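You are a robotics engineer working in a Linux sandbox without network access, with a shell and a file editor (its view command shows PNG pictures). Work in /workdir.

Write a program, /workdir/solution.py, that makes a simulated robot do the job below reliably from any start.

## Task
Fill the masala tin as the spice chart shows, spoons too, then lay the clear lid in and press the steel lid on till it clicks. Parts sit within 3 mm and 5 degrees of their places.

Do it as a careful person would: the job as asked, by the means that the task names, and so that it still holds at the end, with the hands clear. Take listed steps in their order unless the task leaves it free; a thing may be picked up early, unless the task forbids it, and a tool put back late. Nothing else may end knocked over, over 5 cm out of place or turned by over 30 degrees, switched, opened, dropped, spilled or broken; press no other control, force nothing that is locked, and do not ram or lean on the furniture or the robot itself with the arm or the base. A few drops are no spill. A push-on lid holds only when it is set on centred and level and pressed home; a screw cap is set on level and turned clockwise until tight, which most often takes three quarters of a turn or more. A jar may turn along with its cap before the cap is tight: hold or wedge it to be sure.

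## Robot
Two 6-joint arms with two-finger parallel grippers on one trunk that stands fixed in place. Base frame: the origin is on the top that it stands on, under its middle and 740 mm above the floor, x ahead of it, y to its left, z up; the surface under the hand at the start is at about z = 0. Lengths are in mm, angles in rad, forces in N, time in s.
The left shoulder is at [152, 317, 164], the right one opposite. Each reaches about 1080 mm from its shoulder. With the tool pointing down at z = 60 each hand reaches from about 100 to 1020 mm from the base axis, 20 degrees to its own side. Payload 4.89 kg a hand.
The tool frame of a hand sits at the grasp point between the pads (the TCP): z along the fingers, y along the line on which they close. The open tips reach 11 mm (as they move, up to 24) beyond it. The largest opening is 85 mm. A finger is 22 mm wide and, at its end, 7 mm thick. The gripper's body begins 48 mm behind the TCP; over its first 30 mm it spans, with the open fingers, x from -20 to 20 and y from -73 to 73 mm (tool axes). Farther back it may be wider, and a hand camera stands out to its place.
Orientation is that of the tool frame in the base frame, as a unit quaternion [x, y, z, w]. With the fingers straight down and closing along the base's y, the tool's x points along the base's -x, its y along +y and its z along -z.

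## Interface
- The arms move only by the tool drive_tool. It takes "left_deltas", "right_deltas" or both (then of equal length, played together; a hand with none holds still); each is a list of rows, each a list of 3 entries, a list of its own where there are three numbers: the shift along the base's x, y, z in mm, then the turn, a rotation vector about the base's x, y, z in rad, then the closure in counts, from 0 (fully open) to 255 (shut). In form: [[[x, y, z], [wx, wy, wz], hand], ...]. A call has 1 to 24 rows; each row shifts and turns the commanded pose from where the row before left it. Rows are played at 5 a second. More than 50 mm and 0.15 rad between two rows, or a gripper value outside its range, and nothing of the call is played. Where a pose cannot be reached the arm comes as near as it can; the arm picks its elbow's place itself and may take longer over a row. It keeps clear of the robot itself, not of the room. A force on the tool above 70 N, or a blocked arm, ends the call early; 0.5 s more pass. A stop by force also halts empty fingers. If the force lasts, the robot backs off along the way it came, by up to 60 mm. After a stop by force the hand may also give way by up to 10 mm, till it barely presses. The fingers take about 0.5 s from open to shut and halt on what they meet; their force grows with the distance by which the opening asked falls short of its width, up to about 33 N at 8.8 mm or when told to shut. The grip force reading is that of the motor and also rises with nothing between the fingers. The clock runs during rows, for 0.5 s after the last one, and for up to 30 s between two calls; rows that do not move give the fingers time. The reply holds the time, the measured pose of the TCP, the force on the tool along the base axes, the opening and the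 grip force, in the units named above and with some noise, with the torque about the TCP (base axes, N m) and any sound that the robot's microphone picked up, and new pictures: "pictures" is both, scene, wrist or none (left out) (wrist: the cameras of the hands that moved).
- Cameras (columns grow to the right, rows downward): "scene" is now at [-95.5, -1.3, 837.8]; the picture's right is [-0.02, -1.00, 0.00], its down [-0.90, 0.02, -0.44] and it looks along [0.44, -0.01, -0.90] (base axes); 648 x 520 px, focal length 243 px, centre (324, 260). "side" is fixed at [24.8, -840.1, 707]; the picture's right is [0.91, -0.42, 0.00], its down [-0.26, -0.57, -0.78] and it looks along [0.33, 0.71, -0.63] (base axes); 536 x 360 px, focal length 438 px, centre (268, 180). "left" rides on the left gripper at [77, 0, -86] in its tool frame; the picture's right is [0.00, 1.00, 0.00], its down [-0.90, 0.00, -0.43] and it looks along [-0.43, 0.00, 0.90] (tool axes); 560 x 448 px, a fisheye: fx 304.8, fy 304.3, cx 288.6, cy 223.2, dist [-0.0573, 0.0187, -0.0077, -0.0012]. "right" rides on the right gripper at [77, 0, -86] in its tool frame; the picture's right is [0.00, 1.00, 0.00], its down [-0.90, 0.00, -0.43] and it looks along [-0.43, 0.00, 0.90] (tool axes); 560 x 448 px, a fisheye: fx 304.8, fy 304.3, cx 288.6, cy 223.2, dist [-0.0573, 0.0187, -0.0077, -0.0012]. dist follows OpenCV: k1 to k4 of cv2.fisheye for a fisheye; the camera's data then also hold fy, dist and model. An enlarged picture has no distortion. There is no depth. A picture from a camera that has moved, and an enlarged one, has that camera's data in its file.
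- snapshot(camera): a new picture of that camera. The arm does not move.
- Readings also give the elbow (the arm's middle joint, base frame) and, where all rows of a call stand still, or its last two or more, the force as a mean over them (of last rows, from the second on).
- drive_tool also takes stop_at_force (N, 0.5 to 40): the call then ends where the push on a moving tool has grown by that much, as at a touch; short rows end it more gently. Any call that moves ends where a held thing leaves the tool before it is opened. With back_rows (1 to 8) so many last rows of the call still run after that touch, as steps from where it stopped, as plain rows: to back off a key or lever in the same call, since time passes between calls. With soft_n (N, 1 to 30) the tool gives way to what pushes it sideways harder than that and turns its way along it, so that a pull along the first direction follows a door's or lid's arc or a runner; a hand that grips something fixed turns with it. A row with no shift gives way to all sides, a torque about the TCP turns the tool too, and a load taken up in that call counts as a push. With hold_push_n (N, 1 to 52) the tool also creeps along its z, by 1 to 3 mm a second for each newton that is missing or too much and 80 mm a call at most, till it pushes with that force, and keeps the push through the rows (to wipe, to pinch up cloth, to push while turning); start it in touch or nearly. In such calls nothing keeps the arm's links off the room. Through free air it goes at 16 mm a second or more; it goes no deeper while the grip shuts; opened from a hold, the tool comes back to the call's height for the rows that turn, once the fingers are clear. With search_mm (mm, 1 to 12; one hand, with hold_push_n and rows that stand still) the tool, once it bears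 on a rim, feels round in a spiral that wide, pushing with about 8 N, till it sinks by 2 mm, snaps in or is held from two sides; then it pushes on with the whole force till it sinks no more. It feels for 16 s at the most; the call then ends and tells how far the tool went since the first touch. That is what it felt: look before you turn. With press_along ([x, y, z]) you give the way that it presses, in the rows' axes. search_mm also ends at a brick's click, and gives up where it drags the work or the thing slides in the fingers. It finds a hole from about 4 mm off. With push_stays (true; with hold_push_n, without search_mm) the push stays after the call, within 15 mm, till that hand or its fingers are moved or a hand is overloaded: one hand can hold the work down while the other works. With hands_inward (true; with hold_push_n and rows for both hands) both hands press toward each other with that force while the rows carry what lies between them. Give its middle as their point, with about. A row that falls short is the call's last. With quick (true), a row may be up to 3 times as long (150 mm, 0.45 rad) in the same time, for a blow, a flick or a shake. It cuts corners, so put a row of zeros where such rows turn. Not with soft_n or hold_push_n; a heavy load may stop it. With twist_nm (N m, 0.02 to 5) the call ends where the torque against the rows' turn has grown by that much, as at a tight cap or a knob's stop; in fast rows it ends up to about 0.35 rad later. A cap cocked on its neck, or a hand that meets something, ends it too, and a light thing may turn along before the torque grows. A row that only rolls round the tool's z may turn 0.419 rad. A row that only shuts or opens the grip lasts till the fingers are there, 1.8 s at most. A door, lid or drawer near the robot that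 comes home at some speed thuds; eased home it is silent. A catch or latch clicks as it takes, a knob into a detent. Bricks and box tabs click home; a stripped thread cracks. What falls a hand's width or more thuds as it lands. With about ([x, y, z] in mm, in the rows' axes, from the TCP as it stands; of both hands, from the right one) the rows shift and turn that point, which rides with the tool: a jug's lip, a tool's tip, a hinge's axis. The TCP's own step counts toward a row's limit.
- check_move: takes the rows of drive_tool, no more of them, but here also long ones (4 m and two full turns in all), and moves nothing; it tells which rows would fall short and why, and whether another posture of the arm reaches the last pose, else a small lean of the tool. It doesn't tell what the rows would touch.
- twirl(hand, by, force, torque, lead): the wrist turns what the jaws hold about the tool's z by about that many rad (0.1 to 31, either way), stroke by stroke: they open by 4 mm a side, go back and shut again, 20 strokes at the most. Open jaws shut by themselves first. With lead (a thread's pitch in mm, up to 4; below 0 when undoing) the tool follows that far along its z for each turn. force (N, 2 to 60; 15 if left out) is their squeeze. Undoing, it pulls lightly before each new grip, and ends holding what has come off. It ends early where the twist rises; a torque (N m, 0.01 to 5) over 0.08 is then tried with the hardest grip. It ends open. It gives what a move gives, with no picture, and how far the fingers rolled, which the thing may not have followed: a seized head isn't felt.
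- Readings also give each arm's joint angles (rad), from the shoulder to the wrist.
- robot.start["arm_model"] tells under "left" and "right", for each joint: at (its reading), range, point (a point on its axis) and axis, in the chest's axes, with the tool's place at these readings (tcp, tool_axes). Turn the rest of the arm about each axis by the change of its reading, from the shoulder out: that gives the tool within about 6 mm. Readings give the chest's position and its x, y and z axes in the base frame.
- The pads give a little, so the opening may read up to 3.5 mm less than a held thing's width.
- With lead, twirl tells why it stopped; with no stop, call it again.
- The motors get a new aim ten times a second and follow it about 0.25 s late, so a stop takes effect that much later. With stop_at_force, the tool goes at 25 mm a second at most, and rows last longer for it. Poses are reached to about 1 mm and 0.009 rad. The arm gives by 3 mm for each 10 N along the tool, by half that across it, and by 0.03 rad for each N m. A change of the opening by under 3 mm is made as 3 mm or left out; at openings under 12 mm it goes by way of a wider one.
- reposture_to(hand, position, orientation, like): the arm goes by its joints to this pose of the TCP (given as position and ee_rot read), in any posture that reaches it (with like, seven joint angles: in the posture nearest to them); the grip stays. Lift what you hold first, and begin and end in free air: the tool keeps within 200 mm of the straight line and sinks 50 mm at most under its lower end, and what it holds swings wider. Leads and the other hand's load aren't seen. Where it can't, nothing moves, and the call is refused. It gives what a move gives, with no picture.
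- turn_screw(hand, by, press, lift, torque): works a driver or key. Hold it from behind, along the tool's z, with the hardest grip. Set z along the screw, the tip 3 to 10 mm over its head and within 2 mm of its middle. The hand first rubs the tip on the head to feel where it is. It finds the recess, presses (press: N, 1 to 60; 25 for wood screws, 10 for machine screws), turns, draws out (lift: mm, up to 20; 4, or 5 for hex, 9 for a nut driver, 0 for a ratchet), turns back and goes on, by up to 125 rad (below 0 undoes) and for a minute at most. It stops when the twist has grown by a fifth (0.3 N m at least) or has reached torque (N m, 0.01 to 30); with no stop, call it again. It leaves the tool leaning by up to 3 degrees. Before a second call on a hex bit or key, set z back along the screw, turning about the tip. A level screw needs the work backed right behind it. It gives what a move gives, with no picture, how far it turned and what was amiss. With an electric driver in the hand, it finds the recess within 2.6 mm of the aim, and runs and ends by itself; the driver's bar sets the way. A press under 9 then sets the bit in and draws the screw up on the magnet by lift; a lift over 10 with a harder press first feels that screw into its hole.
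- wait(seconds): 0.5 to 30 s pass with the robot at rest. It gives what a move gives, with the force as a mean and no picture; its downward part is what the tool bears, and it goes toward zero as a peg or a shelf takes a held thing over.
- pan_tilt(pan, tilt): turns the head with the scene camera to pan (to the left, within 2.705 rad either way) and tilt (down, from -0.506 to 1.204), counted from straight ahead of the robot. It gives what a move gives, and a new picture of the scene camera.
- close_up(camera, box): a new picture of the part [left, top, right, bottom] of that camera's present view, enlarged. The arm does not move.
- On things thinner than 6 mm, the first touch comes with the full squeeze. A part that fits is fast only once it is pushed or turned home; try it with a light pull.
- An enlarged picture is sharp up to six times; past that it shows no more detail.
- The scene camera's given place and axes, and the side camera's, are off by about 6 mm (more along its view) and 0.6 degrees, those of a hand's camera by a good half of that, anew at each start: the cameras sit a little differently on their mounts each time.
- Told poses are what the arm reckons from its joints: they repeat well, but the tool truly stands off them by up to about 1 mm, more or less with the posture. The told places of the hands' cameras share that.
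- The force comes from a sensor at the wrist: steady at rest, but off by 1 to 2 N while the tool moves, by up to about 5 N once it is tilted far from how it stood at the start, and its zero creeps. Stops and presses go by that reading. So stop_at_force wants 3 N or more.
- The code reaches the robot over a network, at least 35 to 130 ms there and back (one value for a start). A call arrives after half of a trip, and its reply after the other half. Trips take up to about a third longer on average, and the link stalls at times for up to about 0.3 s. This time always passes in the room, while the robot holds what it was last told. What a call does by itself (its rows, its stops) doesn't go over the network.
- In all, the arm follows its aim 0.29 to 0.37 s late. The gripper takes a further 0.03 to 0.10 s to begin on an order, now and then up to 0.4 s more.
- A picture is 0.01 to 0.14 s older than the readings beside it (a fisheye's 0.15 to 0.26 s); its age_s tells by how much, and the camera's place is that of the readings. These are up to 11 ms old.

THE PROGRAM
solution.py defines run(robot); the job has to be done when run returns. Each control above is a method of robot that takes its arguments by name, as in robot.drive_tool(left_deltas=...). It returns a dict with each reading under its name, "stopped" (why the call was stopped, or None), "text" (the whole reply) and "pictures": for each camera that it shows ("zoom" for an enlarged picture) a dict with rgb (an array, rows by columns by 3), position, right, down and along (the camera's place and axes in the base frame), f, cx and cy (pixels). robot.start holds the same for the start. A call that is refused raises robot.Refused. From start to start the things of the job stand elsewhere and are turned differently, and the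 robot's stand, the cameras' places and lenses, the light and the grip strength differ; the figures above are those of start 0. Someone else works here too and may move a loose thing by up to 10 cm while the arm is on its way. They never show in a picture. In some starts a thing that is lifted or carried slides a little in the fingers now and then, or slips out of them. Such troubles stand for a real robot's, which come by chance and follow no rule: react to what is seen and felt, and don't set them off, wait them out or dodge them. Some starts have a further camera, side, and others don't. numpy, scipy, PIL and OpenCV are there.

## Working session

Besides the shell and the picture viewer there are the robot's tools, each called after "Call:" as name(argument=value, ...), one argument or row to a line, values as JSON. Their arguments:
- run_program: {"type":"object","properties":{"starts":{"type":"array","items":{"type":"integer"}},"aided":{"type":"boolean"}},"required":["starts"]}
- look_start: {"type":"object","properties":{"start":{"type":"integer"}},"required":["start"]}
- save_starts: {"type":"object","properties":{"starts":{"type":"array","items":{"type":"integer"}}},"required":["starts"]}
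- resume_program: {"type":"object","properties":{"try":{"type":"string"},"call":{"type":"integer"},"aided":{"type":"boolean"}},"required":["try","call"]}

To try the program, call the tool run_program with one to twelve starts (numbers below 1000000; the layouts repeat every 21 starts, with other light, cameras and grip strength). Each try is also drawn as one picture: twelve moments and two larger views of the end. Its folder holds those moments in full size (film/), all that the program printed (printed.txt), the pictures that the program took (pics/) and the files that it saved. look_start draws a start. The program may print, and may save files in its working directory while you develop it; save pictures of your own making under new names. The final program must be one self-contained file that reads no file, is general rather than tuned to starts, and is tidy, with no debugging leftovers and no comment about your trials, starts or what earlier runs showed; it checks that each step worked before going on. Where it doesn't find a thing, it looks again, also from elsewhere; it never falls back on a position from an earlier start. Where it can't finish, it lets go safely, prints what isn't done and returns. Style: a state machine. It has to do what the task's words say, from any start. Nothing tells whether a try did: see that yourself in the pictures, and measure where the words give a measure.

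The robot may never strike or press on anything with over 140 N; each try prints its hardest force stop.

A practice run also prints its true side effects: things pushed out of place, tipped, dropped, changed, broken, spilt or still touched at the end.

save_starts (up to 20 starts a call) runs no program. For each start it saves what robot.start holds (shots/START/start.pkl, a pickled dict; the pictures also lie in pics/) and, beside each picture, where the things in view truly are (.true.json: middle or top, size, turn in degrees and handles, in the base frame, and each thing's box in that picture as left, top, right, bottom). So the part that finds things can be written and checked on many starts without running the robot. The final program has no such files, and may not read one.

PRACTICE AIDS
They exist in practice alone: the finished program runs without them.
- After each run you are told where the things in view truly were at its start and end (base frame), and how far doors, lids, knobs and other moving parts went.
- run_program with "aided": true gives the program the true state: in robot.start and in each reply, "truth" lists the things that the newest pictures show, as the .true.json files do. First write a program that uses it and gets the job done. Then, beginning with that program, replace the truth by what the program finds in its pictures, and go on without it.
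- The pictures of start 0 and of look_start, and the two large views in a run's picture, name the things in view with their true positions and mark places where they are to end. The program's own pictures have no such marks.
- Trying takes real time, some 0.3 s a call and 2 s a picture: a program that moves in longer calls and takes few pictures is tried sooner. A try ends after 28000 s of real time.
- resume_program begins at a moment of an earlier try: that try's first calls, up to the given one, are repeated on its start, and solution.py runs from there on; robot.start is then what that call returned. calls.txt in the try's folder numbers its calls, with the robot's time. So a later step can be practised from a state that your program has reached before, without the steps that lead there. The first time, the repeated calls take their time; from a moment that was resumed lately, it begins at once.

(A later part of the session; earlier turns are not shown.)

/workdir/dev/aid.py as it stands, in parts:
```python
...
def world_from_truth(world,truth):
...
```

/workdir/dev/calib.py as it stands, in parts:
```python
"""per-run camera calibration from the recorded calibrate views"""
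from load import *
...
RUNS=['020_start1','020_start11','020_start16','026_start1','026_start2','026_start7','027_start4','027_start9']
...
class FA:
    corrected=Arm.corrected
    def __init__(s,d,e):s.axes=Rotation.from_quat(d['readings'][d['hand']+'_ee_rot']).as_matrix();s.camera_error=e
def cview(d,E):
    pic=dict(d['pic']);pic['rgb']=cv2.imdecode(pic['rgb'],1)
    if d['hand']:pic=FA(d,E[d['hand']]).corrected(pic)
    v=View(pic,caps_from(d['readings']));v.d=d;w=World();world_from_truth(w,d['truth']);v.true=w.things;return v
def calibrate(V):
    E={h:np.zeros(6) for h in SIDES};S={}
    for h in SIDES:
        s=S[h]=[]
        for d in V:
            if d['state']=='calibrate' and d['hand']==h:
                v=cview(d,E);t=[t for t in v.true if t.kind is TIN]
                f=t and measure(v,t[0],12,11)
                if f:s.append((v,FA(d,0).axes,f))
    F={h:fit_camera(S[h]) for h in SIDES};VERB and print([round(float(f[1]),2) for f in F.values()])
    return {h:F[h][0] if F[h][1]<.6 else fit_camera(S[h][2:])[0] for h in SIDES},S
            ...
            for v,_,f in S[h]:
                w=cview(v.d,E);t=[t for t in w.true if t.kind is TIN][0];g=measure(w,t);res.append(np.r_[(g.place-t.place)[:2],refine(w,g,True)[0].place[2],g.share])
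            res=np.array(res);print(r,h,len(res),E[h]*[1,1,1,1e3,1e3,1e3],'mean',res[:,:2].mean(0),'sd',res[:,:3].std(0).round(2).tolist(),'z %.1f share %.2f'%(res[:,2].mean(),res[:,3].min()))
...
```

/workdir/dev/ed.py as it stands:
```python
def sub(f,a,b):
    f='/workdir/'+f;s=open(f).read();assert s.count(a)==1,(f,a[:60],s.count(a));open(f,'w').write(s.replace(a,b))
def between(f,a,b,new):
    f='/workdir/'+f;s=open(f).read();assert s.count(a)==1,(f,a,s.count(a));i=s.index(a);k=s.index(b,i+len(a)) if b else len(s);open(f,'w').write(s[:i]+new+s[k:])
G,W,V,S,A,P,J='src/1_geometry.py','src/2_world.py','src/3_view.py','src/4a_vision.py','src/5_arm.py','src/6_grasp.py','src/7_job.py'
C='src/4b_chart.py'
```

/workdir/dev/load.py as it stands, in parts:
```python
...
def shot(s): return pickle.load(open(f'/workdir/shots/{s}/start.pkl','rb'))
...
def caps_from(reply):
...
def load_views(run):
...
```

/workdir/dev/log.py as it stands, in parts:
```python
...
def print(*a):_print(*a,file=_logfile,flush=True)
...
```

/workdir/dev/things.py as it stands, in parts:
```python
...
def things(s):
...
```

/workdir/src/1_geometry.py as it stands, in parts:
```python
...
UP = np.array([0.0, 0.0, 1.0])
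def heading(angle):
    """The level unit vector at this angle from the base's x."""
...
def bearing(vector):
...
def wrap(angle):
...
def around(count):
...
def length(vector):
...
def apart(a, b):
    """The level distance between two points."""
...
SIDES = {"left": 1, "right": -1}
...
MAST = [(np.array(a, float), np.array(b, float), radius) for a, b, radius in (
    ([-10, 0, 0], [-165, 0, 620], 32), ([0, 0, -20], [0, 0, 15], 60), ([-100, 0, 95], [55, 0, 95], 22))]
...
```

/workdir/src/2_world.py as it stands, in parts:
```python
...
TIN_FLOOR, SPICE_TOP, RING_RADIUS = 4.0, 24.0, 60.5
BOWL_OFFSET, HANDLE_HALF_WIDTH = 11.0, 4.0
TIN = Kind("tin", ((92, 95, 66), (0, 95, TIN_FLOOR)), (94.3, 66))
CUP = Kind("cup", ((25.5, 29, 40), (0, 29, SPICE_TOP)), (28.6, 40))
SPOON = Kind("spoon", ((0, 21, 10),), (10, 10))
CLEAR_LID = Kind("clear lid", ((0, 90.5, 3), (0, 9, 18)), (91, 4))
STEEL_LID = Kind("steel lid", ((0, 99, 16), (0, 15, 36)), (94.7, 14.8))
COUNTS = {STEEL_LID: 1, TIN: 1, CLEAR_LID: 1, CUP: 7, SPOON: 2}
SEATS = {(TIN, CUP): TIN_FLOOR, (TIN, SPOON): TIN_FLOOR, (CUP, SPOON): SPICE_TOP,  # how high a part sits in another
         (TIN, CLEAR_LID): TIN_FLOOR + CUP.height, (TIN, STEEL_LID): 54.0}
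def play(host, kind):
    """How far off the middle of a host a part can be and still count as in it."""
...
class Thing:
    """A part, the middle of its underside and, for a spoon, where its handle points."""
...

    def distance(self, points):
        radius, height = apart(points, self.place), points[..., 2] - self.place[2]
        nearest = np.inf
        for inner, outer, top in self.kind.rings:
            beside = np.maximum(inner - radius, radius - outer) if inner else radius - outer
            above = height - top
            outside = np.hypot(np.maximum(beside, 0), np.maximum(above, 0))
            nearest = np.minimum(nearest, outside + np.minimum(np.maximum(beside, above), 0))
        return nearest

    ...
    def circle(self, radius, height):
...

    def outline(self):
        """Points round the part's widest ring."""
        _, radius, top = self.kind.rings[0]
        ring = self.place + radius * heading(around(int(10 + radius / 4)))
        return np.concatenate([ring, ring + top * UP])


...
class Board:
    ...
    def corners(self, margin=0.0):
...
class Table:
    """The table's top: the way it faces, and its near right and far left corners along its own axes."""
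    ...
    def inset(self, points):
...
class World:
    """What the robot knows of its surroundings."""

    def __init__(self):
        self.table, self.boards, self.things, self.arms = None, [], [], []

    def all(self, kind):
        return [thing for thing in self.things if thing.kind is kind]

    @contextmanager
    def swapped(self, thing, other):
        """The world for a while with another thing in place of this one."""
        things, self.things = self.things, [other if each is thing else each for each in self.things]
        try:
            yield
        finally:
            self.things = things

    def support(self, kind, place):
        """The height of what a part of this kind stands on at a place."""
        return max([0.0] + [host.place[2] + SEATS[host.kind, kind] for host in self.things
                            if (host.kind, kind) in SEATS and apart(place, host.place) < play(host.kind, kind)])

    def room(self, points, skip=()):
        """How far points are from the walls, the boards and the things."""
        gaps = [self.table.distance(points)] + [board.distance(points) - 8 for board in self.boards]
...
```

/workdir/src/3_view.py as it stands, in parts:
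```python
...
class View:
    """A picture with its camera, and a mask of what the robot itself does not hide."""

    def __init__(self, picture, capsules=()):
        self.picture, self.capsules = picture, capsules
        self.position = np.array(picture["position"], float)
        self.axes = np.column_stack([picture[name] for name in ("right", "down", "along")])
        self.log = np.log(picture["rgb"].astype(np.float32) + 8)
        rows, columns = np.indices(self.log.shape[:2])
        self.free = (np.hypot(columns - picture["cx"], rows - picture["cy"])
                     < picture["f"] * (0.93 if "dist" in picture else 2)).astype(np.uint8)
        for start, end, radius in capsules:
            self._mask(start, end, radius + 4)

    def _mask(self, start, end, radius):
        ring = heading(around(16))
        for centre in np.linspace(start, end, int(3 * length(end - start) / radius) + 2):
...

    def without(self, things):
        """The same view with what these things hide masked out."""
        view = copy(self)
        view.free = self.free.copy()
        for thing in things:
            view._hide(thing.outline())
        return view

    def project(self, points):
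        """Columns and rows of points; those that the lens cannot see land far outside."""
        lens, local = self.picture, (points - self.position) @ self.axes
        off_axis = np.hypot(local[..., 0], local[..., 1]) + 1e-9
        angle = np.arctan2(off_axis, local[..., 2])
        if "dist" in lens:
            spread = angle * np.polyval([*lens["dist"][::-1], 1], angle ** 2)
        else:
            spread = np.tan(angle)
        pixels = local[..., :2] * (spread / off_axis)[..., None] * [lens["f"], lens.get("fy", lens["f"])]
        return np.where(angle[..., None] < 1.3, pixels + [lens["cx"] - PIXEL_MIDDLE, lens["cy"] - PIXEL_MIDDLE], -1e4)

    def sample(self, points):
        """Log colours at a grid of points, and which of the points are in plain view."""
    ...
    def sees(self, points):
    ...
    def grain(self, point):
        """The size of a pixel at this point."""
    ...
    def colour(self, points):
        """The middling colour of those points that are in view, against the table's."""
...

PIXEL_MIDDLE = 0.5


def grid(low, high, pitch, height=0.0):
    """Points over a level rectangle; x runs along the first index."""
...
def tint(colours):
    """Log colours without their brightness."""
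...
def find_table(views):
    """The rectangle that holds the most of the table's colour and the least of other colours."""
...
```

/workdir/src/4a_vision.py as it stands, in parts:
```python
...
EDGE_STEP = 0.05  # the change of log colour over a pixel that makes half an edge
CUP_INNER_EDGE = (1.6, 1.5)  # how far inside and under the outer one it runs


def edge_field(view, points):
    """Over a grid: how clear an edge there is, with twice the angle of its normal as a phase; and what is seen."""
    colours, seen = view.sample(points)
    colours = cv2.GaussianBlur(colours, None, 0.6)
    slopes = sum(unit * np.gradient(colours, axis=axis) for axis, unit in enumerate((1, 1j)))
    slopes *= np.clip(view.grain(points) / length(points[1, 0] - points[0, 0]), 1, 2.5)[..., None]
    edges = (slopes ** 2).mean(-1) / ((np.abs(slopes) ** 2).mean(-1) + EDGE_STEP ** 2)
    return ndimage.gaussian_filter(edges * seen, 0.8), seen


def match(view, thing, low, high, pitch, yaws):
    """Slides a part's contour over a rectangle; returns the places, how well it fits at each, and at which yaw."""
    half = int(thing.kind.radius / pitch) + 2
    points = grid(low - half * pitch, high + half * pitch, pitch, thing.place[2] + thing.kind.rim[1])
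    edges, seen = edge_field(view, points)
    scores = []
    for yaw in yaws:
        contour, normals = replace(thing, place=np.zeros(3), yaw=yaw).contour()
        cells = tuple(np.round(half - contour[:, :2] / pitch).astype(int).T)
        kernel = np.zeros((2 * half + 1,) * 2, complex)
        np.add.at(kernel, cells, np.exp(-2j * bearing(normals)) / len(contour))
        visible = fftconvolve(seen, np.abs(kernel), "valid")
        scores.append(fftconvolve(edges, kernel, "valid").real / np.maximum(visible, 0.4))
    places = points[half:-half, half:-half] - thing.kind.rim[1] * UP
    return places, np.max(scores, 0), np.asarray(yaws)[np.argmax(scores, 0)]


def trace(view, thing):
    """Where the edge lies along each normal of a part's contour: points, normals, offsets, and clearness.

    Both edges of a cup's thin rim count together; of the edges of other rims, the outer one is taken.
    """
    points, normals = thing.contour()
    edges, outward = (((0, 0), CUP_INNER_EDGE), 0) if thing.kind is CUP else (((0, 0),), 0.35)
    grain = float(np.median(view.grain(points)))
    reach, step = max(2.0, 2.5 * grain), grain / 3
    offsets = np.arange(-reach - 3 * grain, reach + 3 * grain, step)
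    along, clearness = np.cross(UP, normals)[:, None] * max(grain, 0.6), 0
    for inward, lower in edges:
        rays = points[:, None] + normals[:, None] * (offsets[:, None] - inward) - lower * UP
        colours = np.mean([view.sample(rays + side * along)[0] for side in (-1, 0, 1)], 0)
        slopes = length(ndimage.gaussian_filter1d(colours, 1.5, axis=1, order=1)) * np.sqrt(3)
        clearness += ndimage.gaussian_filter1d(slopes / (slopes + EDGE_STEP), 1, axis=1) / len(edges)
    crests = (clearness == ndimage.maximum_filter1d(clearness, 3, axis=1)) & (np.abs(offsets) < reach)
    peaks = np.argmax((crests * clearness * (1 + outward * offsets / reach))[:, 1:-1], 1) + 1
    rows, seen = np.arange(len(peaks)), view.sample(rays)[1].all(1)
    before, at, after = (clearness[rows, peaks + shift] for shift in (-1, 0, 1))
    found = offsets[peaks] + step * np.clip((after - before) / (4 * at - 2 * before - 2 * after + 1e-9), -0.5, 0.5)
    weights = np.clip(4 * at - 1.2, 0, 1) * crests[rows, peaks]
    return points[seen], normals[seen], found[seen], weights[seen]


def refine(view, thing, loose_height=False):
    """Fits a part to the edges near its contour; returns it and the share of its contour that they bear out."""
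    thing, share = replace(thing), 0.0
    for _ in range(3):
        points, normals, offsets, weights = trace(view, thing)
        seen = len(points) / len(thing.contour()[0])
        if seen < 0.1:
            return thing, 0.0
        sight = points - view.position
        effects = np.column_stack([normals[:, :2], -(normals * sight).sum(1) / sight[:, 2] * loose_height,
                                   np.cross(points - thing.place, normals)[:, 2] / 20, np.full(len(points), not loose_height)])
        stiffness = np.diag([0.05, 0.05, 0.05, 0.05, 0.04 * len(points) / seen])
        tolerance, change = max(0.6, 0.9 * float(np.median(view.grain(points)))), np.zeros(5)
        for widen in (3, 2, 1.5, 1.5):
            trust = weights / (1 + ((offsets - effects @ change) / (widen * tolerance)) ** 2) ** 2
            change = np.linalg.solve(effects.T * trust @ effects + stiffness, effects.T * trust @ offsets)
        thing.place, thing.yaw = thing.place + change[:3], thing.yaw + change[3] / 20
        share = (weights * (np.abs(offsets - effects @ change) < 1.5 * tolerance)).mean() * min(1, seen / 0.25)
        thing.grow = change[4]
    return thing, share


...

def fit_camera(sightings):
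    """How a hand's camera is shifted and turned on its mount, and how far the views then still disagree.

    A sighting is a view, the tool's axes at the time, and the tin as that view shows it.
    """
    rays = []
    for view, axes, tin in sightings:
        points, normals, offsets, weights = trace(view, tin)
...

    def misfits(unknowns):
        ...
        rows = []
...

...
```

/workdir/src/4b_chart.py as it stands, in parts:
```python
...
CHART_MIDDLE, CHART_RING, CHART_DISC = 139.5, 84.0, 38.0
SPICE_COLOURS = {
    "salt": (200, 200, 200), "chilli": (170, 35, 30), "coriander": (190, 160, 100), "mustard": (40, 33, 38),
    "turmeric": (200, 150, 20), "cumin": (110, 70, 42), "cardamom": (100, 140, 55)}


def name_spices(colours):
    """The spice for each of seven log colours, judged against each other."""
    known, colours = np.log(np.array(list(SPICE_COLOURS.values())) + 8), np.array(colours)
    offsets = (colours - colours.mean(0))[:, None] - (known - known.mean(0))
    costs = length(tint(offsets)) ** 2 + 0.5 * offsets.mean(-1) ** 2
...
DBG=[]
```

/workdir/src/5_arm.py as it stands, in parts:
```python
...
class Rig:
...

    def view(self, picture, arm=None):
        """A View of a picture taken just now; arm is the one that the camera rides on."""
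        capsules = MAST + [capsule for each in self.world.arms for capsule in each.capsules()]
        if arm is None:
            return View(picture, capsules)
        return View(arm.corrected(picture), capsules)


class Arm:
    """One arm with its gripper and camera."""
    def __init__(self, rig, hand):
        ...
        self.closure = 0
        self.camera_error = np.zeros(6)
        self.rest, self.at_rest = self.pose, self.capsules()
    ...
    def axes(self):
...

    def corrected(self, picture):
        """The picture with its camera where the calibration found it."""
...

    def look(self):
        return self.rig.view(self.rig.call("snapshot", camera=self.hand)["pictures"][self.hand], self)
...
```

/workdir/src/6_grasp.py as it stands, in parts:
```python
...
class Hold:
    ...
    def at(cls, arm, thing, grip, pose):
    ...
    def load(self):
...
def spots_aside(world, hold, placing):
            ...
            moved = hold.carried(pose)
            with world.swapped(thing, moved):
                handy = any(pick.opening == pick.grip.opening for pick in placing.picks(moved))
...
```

```bash
cd /workdir && grep -h TEXT runs/027_start4/log.txt | cut -c1-400 | head -5; cd dev && cat > x.py <<'E'
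from ed import *
sub(V,'''    """A picture with its camera, and a mask of what the robot itself does not hide."""

    def __init__(self, picture, capsules=()):
        self.picture, self.capsules = picture, capsules
''','''    """A picture with its camera, and a mask of what the robot itself does not hide.

    slack is how far the camera's height may be off.
    """

    def __init__(self, picture, capsules, slack=0.0):
        self.picture, self.capsules, self.slack = picture, capsules, slack
''')
sub(V,'''    def without(self, things):''','''    def corrected(self, axes, error):
        """The same picture with its camera shifted and turned by an error that is given in these axes."""
        turn = Rotation.from_rotvec(axes @ error[3:])
        directions = dict(zip(("right", "down", "along"), turn.apply(self.axes.T)))
        return View({**self.picture, **directions, "position": self.position + axes @ error[:3]}, self.capsules)

    def without(self, things):''')
sub(V,'\nPIXEL_MIDDLE = 0.5\n\n','')
sub(V,'[lens["cx"] - PIXEL_MIDDLE, lens["cy"] - PIXEL_MIDDLE]','[lens["cx"] - 0.5, lens["cy"] - 0.5]')
sub(W,'''    def distance(self, points):
        deep,''','''    def outline(self):
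        return np.concatenate([self.corners(10), self.corners(10)[:2] + self.DEPTH * heading(self.yaw)])

    def distance(self, points):
        deep,''')
sub(W,'''    @contextmanager
    def swapped(self, thing, other):
        """The world for a while with another thing in place of this one."""
        things, self.things = self.things, [other if each is thing else each for each in self.things]
        try:
            yield
        finally:
            self.things = things
''','''    def loose(self):
        """The things that stand on the table itself."""
        return [thing for thing in self.things if thing.place[2] == 0]

    @contextmanager
    def changed(self, removed, added=()):
        """The world for a while with some things taken out and others put in."""
        things, self.things = self.things, [thing for thing in self.things if thing not in removed] + list(added)
        try:
            yield
        finally:
            self.things = things
''')
sub(P,'world.swapped(thing, moved)','world.changed([thing], [moved])')
between(S,'def refine(','def fit_camera(','''def refine(view, thing):
    """Fits a part to the edges near its contour; returns it and the share of its contour that they bear out."""
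    thing, share, loose = replace(thing), 0.0, view.slack > 0
    for _ in range(3):
        points, normals, offsets, weights = trace(view, thing)
        seen = len(points) / len(thing.contour()[0])
        if seen < 0.1:
            return thing, 0.0
        sight = points - view.position
        rise, turn = -(normals * sight).sum(1) / sight[:, 2], np.cross(points - thing.place, normals)[:, 2] / 20
        effects = np.column_stack([normals[:, :2], rise * loose, turn, np.full(len(points), not loose)])
        stiffness = np.diag([0.05, 0.05, 0.05, 0.05, 0.04 * len(points) / seen])
        tolerance, change = max(0.6, 0.9 * float(np.median(view.grain(points)))), np.zeros(5)
        for widen in (3, 2, 1.5, 1.5):
            trust = weights / (1 + ((offsets - effects @ change) / (widen * tolerance)) ** 2) ** 2
            change = np.linalg.solve(effects.T * trust @ effects + stiffness, effects.T * trust @ offsets)
        thing.place, thing.yaw = thing.place + change[:3], thing.yaw + change[3] / 20
        share = (weights * (np.abs(offsets - effects @ change) < 1.5 * tolerance)).mean() * min(1, seen / 0.25)
    return thing, share


def measure(view, thing, reach=7):
    """The part as this view shows it, if it is within reach of where it should be."""
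    fits = []
    for height in np.linspace(-view.slack, view.slack, 2 * int(view.slack / 2) + 1):
        raised = replace(thing, place=thing.place + height * UP)
        places, scores, yaws = match(view, raised, reach, 1.0)
        best = np.unravel_index(np.argmax(scores - 0.03 * length(places - thing.place) / reach), scores.shape)
        fits.append((scores[best], replace(thing, place=places[best], yaw=yaws[best])))
    score, found = max(fits, key=lambda fit: fit[0])
    found, share = refine(view, found)
    found.share, found.score = share, score
    return found if score > 0.3 and share > 0.45 else None


def measure_held(view, thing):
    """The same for a part in the fingers; of a spoon, only the two ends show between the pads."""
    if thing.kind is not SPOON:
        return measure(view, thing, 13)
    step, ahead = 0.2, heading(thing.yaw)
    along, slides = np.arange(-36, 36, step), np.arange(-12, 12, step)
    line = thing.place + SPOON.height * UP + along[:, None] * ahead
    colours = view.sample(line + np.linspace(-2, 2, 7)[:, None, None] * np.cross(UP, ahead))[0].mean(0)
    clearness = edge_clearness(colours[None], view.grain(thing.place) / step)[0]
    scores = sum(np.interp(slides + end, along, clearness) for end in (-SPOON.radius, SPOON.radius)) / 2
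    best = np.argmax(scores - 0.015 * np.abs(slides))
    DBG.append((slides[best], scores[best]))
    return replace(thing, place=thing.place + slides[best] * ahead) if scores[best] > 0.35 else None


def is_bare(colour):
    """Whether a colour, taken against the table's, is that of the table in light or shade."""
    return length(tint(colour)) < 0.06 and colour.mean() < 0.3


def spice_colour(view, cup):
    return view.colour(cup.circle(11, (SPICE_TOP + CUP.height) / 2))


def looks_right(view, thing):
    """Whether the colours within a part's contour are those of its kind."""
    kind, loose = thing.kind, thing.place[2] == 0
    if kind is CUP:
        return not is_bare(spice_colour(view, thing))
    if kind is SPOON:
        ahead = heading(thing.yaw)
        body = [view.colour(thing.circle(5, 8) - BOWL_OFFSET * ahead), view.colour(thing.circle(2, 10) + 11 * ahead)]
        steel = all(length(tint(colour)) < 0.35 and not is_bare(colour) for colour in body)
        return steel and (is_bare(view.colour(thing.circle(25, 0))) or not loose)
    knob, disc = view.colour(thing.circle(6, min(kind.height, 36))), view.colour(thing.circle(55, kind.rim[1]))
    if kind is CLEAR_LID:
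        return not loose or length(tint(disc)) < 0.1 and not is_bare(knob)
    return not is_bare(disc) and ((knob - disc).mean() < -0.5) == (kind is STEEL_LID)


def well_seen(view, thing):
    near = view.grain(thing.place) < (SEARCH_GRAIN if thing.kind is not TIN else 5)
    return near and view.sees(thing.contour()[0]).mean() > (0.85 if thing.kind is SPOON else 0.55)


def spot(view, world, kind, centre, reach, inside=False):
    """Yields parts of a kind near a centre that the world does not hold yet; inside: also those that lie in others."""
    areas = [(view.without(world.loose() + world.boards), centre * [1, 1, 0], reach)]
    areas += [(view, host.place + SEATS[host.kind, kind] * UP, play(host.kind, kind)) for host in world.things
              if inside and (host.kind, kind) in SEATS and apart(host.place, centre) < reach + host.kind.radius]
    for shown, middle, reach in areas:
        places, scores, yaws = match(shown, Thing(kind, middle), reach, np.clip(kind.radius / 15, 1.4, 3))
        peaks = (scores == ndimage.maximum_filter(scores, 9)) & (scores > 0.35) & (world.table.inset(places) > -20)
        for index in np.argsort(-scores[peaks])[:20]:
            thing = Thing(kind, places[peaks][index], yaws[peaks][index])
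            known = any(apart(other.place, thing.place) < kind.rim[0] + 12 for other in world.all(kind))
            if known or world.support(kind, thing.place) != middle[2] or not well_seen(shown, thing):
                continue
            found = measure(shown, thing, 4)
            if found:
                found.place[2] = middle[2]
                DBG.append((found, scores[peaks][index], looks_right(shown, found)))
                if looks_right(shown, found):
                    yield found


def locate(view, world, thing, carried=()):
    """The part where it should be, or else nearby, where it may have been moved with what it carries."""
    with world.changed([thing, *carried]):
        return measure(view, thing) or next(spot(view, world, thing.kind, thing.place, 140), None)


def take_stock(view, world, inside=False):
    """Measures the loose parts in view again, and adds missing ones; returns those that are gone from their place."""
    gone = []
    for kind, count in COUNTS.items():
        for thing in world.all(kind):
            shown = view.without([other for other in world.loose() + world.boards if other is not thing])
            if thing.place[2] == 0 and kind is not TIN and well_seen(shown, thing):
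                found = measure(shown, thing)
                if found:
                    thing.place, thing.yaw = found.place, found.yaw
                    thing.colours += [spice_colour(shown, thing)] if kind is CUP else []
                elif not looks_right(shown, thing):
                    gone.append(thing)
        if len(world.all(kind)) < count:
            reach = 420 if kind is not TIN else 700
            for found in spot(view, world, kind, view.position, reach, inside):
                found.colours = [spice_colour(view, found)] if kind is CUP else []
                world.things.append(found)
                if len(world.all(kind)) == count:
                    break
    return gone


def name_cups(world):
    cups = world.all(CUP)
    for cup, spice in zip(cups, name_spices([np.nanmedian(cup.colours, 0) for cup in cups])):
        cup.spice = spice


''')
between(S,'def match(','def trace(','''def match(view, thing, reach, pitch):
    """Slides a part's contour about its place; returns the places, how well it fits at each, and at which yaw."""
    half, span = int(thing.kind.radius / pitch) + 2, int(reach / pitch)
    points = thing.place + pitch * grid([-half - span] * 2, [half + span + 1] * 2, 1) + thing.kind.rim[1] * UP
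    edges, seen = edge_field(view, points)
    scores, yaws = [], thing.yaw + around(36 if thing.kind is SPOON else 1)
    for yaw in yaws:
        contour, normals = replace(thing, place=np.zeros(3), yaw=yaw).contour()
        cells = tuple(np.round(half - contour[:, :2] / pitch).astype(int).T)
        kernel = np.zeros((2 * half + 1,) * 2, np.complex64)
        np.add.at(kernel, cells, np.exp(-2j * bearing(normals)) / len(contour))
        visible = fftconvolve(seen.astype(np.float32), np.abs(kernel), "valid")
        scores.append(fftconvolve(edges, kernel, "valid").real / np.maximum(visible, 0.4))
    places = points[half:-half, half:-half] - thing.kind.rim[1] * UP
    return places, np.max(scores, 0), yaws[np.argmax(scores, 0)]


def edge_clearness(colours, spacing):
    """From 0 to 1, how clear an edge there is along rows of colours that have so many samples to a pixel."""
    slopes = length(ndimage.gaussian_filter1d(colours, spacing / 2, axis=1, order=1)) * spacing / np.sqrt(3)
    return ndimage.gaussian_filter1d(slopes / (slopes + EDGE_STEP), spacing / 3, axis=1)


''')
sub(S,'''        slopes = length(ndimage.gaussian_filter1d(colours, 1.5, axis=1, order=1)) * np.sqrt(3)
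        clearness += ndimage.gaussian_filter1d(slopes / (slopes + EDGE_STEP), 1, axis=1) / len(edges)
''','''        clearness += edge_clearness(colours, grain / step) / len(edges)
''')
sub(S,'return ndimage.gaussian_filter(edges * seen, 0.8), seen','return ndimage.gaussian_filter((edges * seen).astype(np.complex64), 0.8), seen')
sub(S,'the outer one it runs\n','the outer one it runs\nSEARCH_GRAIN = 1.3  # the largest size of a pixel at which small parts are looked for\n')
between(C,'SPICE_COLOURS = {','\n\n\ndef name_spices','''SPICE_COLOURS = {
    "salt": (180, 182, 182), "chilli": (141, 43, 34), "coriander": (154, 136, 91), "mustard": (38, 33, 34),
    "turmeric": (167, 130, 24), "cumin": (92, 66, 44), "cardamom": (96, 122, 59)}''')
# arm
sub(A,'''    def view(self, picture, arm=None):
        """A View of a picture taken just now; arm is the one that the camera rides on."""
        capsules = MAST + [capsule for each in self.world.arms for capsule in each.capsules()]
        if arm is None:
            return View(picture, capsules)
        return View(arm.corrected(picture), capsules)
''','''    def view(self, picture, arm=None):
        """A View of a picture taken just now; arm is the one that the camera rides on."""
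        capsules = MAST + [capsule for each in self.world.arms for capsule in each.capsules()]
        view = View(picture, capsules, slack=12 if arm else 0)
        return view if arm is None or arm.camera_error is None else view.corrected(arm.axes, arm.camera_error)
''')
between(A,'    def corrected(self, picture)','    def look(','')
sub(A,'self.camera_error = np.zeros(6)','self.camera_error = None')
E
python3 x.py && python3 - <<'E'
s=open('/workdir/dev/calib.py').read()
s=s.replace("    corrected=Arm.corrected\n","").replace("""    if d['hand']:pic=FA(d,E[d['hand']]).corrected(pic)
    v=View(pic,caps_from(d['readings']));""","""    v=View(pic,caps_from(d['readings']),12 if d['hand'] else 0)
    if d['hand'] and E[d['hand']] is not None:v=v.corrected(FA(d,0).axes,E[d['hand']])
    """).replace("E={h:np.zeros(6) for h in SIDES}","E={h:None for h in SIDES}").replace("measure(v,t[0],12,11)","measure(v,t[0],30)").replace("refine(w,g,True)[0].place[2]","0")
open('/workdir/dev/calib.py','w').write(s)
E
python3 calib.py | cut -c1-150; cat > t_stock.py <<'E'
from calib import *
import collections,time,load
np.set_printoptions(suppress=True,precision=2,linewidth=200);CAL=pickle.load(open('cal.pkl','rb'));R=collections.defaultdict(list);bad=[]
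def tally(v,T,tag):
    for f,s,ok in DBG:
        c=[t for t in T if t.kind is f.kind and apart(t.place,f.place)<(25 if tag[0]!='cal' else 7) and (f.kind is not SPOON or abs(wrap(t.yaw-f.yaw))<.5)]
        R[tag[0],f.kind.name,bool(c),bool(ok)].append([s,f.score,f.share,apart(c[0].place,f.place) if c else 0])
        if bool(c)!=bool(ok):bad.append((tag,f.kind.name,f.place.round(),bool(c),round(float(s),2),round(float(f.share),2)))
    DBG.clear()
for r in RUNS:
    A=load_views(r);TT=World();world_from_truth(TT,true_things(int(r.split('start')[1])))
    for d in A:
        if not(d['state'] in('calibrate','search')) or d['step']!='None':continue
        v=cview(d,CAL[r]);w=World();w.table=Table(*d['table']);w.boards=TT.boards;T=v.true+TT.things;t0=time.time()
        if not d['hand']:
            if v.picture['f']<300:
                g=list(spot(v,w,TIN,v.position,700));tally(v,T,('scene',r,d['i']));print(r,'scene tin',len(g))
            continue
        w.things=[replace(t) for t in v.true if t.kind is TIN] or [replace(t) for t in TT.things if t.kind is TIN]
        take_stock(v,w);dt=time.time()-t0;tally(v,T,('cal',r,d['i']));R['time','',0,0].append([dt]*4)
        for t in v.true:
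            if t.kind is not TIN and well_seen(v.without([o for o in v.true+TT.boards if o is not t]),t):
                hit=any(o.kind is t.kind and apart(o.place,t.place)<7 for o in w.things);R['recall',t.kind.name,hit,0].append([v.grain(t.place)]*4)
                if not hit:bad.append((('miss',r,d['i']),str(t),t.place))
for k in sorted(R,key=str):a=np.array(R[k]);print(k,len(a),*[np.percentile(a[:,i],[0,10,100]) for i in range(4)])
for b in bad:print(b)
E
python3 t_stock.py
```

```text
   TEXT ["right joints allow a turn about the tool's z of: [2.967, -2.967]", 'heard: snap']
   TEXT ["right joints allow a turn about the tool's z of: [2.967, -2.967]"]
   TEXT ["right joints allow a turn about the tool's z of: [2.967, -2.967]"]
   TEXT ["right joints allow a turn about the tool's z of: [2.967, -2.967]"]
020_start1 left 5 [-5.   1.7 -3.6  2.8  0.3 -0.3] mean [ 0.3 -0.2] sd [0.05, 0.09, 0.0] z 0.0 share 0.95
020_start1 right 5 [-1.9 -1.4  7.9 -2.3 -3.3  0.2] mean [ 0.5 -0.8] sd [0.15, 0.15, 0.0] z 0.0 share 0.95
020_start11 left 5 [ 1.  -0.2 -1.8  2.3 -5.1 -0.3] mean [ 0.1 -0.4] sd [0.15, 0.16, 0.0] z 0.0 share 0.92
020_start11 right 5 [ 1.7  2.1 -3.6 -1.8 -4.4 -0.6] mean [ 0.3 -0.2] sd [0.14, 0.11, 0.0] z 0.0 share 0.95
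020_start16 left 5 [ 1.2  0.6  2.5 -2.7  1.7  0.7] mean [-0.7 -0.5] sd [0.11, 0.09, 0.0] z 0.0 share 0.91
020_start16 right 5 [ 4.8 -1.4 -7.4 -2.9 -5.4  0.2] mean [ 0.1 -0.8] sd [0.16, 0.16, 0.0] z 0.0 share 0.84
026_start1 left 5 [-4.3  1.6 -3.3  2.1 -2.2 -0.2] mean [ 0.4 -0.2] sd [0.12, 0.05, 0.0] z 0.0 share 0.98
026_start1 right 5 [-2.  -1.7  7.8 -4.  -2.9 -0.4] mean [ 0.5 -0.7] sd [0.12, 0.11, 0.0] z 0.0 share 0.95
026_start2 left 5 [-4.8  0.6  8.2 -4.5  4.7 -0.2] mean [ 1.1 -0. ] sd [0.06, 0.05, 0.0] z 0.0 share 0.96
026_start2 right 5 [ 5.4 -4.1 -5.3  2.1 -4.3  1.4] mean [-0.1  0.5] sd [0.14, 0.23, 0.0] z 0.0 share 0.91
026_start7 left 5 [ 0.9 -4.3 -3.8 -0.7 -6.2  0.2] mean [ 0.2 -2.1] sd [0.39, 3.08, 0.0] z 0.0 share 0.99
026_start7 right 5 [-0.9  0.9  7.1 -5.5  2.2  0.6] mean [-0.2 -0.6] sd [0.11, 0.07, 0.0] z 0.0 share 0.84
027_start4 left 5 [ 4.3  2.4 -1.3  1.9 -1.6 -0.2] mean [0.5 0.1] sd [0.11, 0.11, 0.0] z 0.0 share 0.95
027_start4 right 5 [ 6.6  0.1 -5.6 -2.7  4.9  0.6] mean [1.2 0.8] sd [0.11, 0.17, 0.0] z 0.0 share 0.91
027_start9 left 5 [ 2.4 -0.6 -4.3 -2.6  5.6  0.4] mean [-0.6 -0. ] sd [0.06, 0.18, 0.0] z 0.0 share 0.95
027_start9 right 5 [ 3.5  1.5  1.   5.7  0.1 -0.3] mean [-0.4 -0.2] sd [0.18, 0.13, 0.0] z 0.0 share 0.90
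020_start1 scene tin 2
020_start11 scene tin 1
026_start1 scene tin 2
027_start4 scene tin 1
('cal', 'clear lid', True, True) 3 [0.56 0.56 0.69] [0.71 0.71 0.85] [0.79 0.8  1.  ] [0.75 0.8  2.2 ]
('cal', 'cup', False, False) 14 [0.39 0.43 0.64] [0.3  0.31 0.46] [0.46 0.47 0.76] [0. 0. 0.]
('cal', 'cup', False, True) 10 [0.41 0.42 0.59] [0.31 0.32 0.48] [0.47 0.48 0.65] [0. 0. 0.]
('cal', 'cup', True, True) 143 [0.54 0.59 0.87] [0.55 0.62 0.91] [0.64 0.81 1.  ] [0.14 0.73 5.26]
('cal', 'spoon', False, False) 21 [0.35 0.36 0.56] [0.33 0.34 0.53] [0.46 0.54 0.84] [0. 0. 0.]
('cal', 'spoon', True, True) 33 [0.44 0.58 0.77] [0.46 0.6  0.82] [0.69 0.91 1.  ] [0.2  0.51 3.93]
('cal', 'steel lid', True, True) 1 [0.72 0.72 0.72] [0.79 0.79 0.79] [0.99 0.99 0.99] [0.37 0.37 0.37]
('recall', 'clear lid', True, 0) 3 [1.13 1.16 1.28] [1.13 1.16 1.28] [1.13 1.16 1.28] [1.13 1.16 1.28]
('recall', 'cup', False, 0) 4 [0.79 0.82 1.03] [0.79 0.82 1.03] [0.79 0.82 1.03] [0.79 0.82 1.03]
('recall', 'cup', True, 0) 138 [0.81 0.9  1.3 ] [0.81 0.9  1.3 ] [0.81 0.9  1.3 ] [0.81 0.9  1.3 ]
('recall', 'spoon', False, 0) 2 [0.91 0.94 1.19] [0.91 0.94 1.19] [0.91 0.94 1.19] [0.91 0.94 1.19]
('recall', 'spoon', True, 0) 33 [0.76 0.87 1.28] [0.76 0.87 1.28] [0.76 0.87 1.28] [0.76 0.87 1.28]
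('recall', 'steel lid', True, 0) 1 [1.06 1.06 1.06] [1.06 1.06 1.06] [1.06 1.06 1.06] [1.06 1.06 1.06]
('scene', 'tin', False, False) 1 [0.48 0.48 0.48] [0.44 0.44 0.44] [0.76 0.76 0.76] [0. 0. 0.]
('scene', 'tin', False, True) 2 [0.66 0.66 0.66] [0.65 0.65 0.66] [0.92 0.92 0.96] [0. 0. 0.]
('scene', 'tin', True, True) 4 [0.64 0.64 0.71] [0.61 0.61 0.71] [0.92 0.93 1.  ] [0.39 1.71 9.74]
('time', '', 0, 0) 99 [0.61 0.63 0.9 ] [0.61 0.63 0.9 ] [0.61 0.63 0.9 ] [0.61 0.63 0.9 ]
(('scene', '020_start1', 5), 'tin', array([  80., -204.,    0.]), False, 0.66, 0.92)
(('cal', '020_start1', 15), 'cup', array([133.,  35.,   0.]), False, 0.59, 0.65)
(('cal', '020_start11', 18), 'cup', array([332., 198.,   0.]), False, 0.52, 0.48)
(('miss', '020_start11', 20), 'spoon', array([ 44., 223.,   0.]))
(('miss', '020_start11', 21), 'spoon', array([ 44., 223.,   0.]))
(('cal', '020_start16', 12), 'cup', array([338., -32.,   0.]), False, 0.49, 0.6)
(('scene', '026_start1', 5), 'tin', array([  80., -204.,    0.]), False, 0.66, 0.96)
(('cal', '026_start1', 15), 'cup', array([133.,  35.,   0.]), False, 0.58, 0.61)
(('cal', '026_start2', 18), 'cup', array([412., -66.,   0.]), False, 0.41, 0.56)
(('cal', '026_start2', 20), 'cup', array([421., -52.,   0.]), False, 0.42, 0.61)
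(('cal', '026_start7', 15), 'cup', array([154., -22.,   0.]), False, 0.5, 0.58)
(('miss', '027_start4', 11), 'cumin cup', array([463., -86.,   0.]))
(('cal', '027_start9', 14), 'cup', array([175., 258.,   0.]), False, 0.55, 0.47)
(('miss', '027_start9', 14), 'chilli cup', array([150., 269.,   0.]))
(('miss', '027_start9', 16), 'chilli cup', array([150., 269.,   0.]))
(('cal', '027_start9', 19), 'cup', array([116.,  24.,   0.]), False, 0.58, 0.5)
(('cal', '027_start9', 21), 'cup', array([264., -47.,   0.]), False, 0.55, 0.62)
(('miss', '027_start9', 21), 'cardamom cup', array([255., -62.,   0.]))
```

```bash
cd /workdir/dev && cat > x.py <<'E'
from ed import *
sub(S,'''    knob, disc = view.colour(thing.circle(6, min(kind.height, 36))), view.colour(thing.circle(55, kind.rim[1]))
    if kind is CLEAR_LID:
        return not loose or length(tint(disc)) < 0.1 and not is_bare(knob)
    return not is_bare(disc) and ((knob - disc).mean() < -0.5) == (kind is STEEL_LID)
''','''    disc = view.colour(thing.circle(55, kind.rim[1]))
    if kind is CLEAR_LID:
        return not loose or length(tint(disc)) < 0.1 and not is_bare(view.colour(thing.circle(6, kind.height)))
    knob = view.colour(thing.circle(6, kind.rim[1] + STEEL_LID.height - STEEL_LID.rim[1]))
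    darker = (disc - knob).mean()
    return not is_bare(disc) and (darker > 0.5 if kind is STEEL_LID else darker < 0.5)
''')
sub(S,'def measure(view, thing, reach=7):','def measure(view, thing, reach=7, least_score=0.3):')
sub(S,'score > 0.3 and share','score > least_score and share')
sub(S,'measure(shown, thing, 4)','measure(shown, thing, 4, least_score=0.5)')
sub(S,'< kind.rim[0] + 12 for other','< 1.8 * kind.rim[0] for other')
E
python3 x.py; cat > x.py <<'E'
from calib import *
CAL=pickle.load(open('cal.pkl','rb'));ims=[]
for r,i,p in [('020_start1',15,(133,35)),('020_start11',18,(332,198)),('020_start11',20,(44,223)),('020_start11',21,(44,223)),('026_start2',18,(412,-66)),('027_start4',11,(463,-86)),('027_start9',14,(150,269)),('027_start9',16,(150,269)),('027_start9',19,(116,24)),('027_start9',21,(255,-62))]:
    v=cview(load_views(r)[i],CAL[r]);v=v.without([t for t in v.true if t.kind is TIN]);c=v.project(np.r_[p,20.]).astype(int);im=v.picture['rgb'][...,::-1].copy();im[v.free==0]//=2;im=np.pad(im,((60,60),(60,60),(0,0)))
    ims.append(cv2.resize(im[c[1]:c[1]+120,c[0]:c[0]+120],None,fx=2.5,fy=2.5,interpolation=2))
cv2.imwrite('/workdir/v/show.png',np.vstack([np.hstack(ims[:5]),np.hstack(ims[5:])]))
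E
python3 x.py; cat > t_scene.py <<'E'
from load import *
np.set_printoptions(suppress=True,precision=2,linewidth=200)
for s in range(40):
    st=shot(s);v=View(st['pictures']['scene'],caps_from(st));T=World();world_from_truth(T,true_things(s));w=World();w.table=find_table([v]);w.boards=T.boards
    g=list(spot(v,w,TIN,v.position,700));t=T.all(TIN)[0]
    print(s,'vis %.2f'%v.sees(t.contour()[0]).mean(),[(round(float(apart(f.place,t.place))),round(float(f.score),2)) for f in g],end=' | ')
E
python3 t_scene.py
```

```text
0 vis 1.00 [(11, 0.64)] | 1 vis 1.00 [(11, 0.61)] | 2 vis 1.00 [(10, 0.6)] | 3 vis 1.00 [(5, 0.67)] | 4 vis 1.00 [(0, 0.73)] | 5 vis 1.00 [(6, 0.78)] | 6 vis 1.00 [(8, 0.66)] | 7 vis 1.00 [(14, 0.57)] | 8 vis 1.00 [(7, 0.63)] | 9 vis 1.00 [(13, 0.64)] | 10 vis 1.00 [(4, 0.68)] | 11 vis 1.00 [(5, 0.72)] | 12 vis 1.00 [(11, 0.74)] | 13 vis 1.00 [(3, 0.58)] | 14 vis 1.00 [(9, 0.62)] | 15 vis 1.00 [(12, 0.72)] | 16 vis 1.00 [(4, 0.77)] | 17 vis 1.00 [(4, 0.71)] | 18 vis 1.00 [(2, 0.72)] | 19 vis 1.00 [(4, 0.69)] | 20 vis 1.00 [(6, 0.75)] | 21 vis 1.00 [(1, 0.71)] | 22 vis 1.00 [(4, 0.78)] | 23 vis 1.00 [] | 24 vis 1.00 [(12, 0.6)] | 25 vis 1.00 [(3, 0.76)] | 26 vis 1.00 [(4, 0.66)] | 27 vis 1.00 [(13, 0.73)] | 28 vis 1.00 [(6, 0.64)] | 29 vis 1.00 [(7, 0.73)] | 30 vis 1.00 [(7, 0.76)] | 31 vis 1.00 [(14, 0.75)] | 32 vis 1.00 [(13, 0.54)] | 33 vis 1.00 [(4, 0.63)] | 34 vis 1.00 [(8, 0.72)] | 35 vis 1.00 [(2, 0.79)] | 36 vis 1.00 [(15, 0.77)] | 37 vis 1.00 [(14, 0.8)] | 38 vis 1.00 [(6, 0.84)] | 39 vis 1.00 [(2, 0.75)] | 
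```

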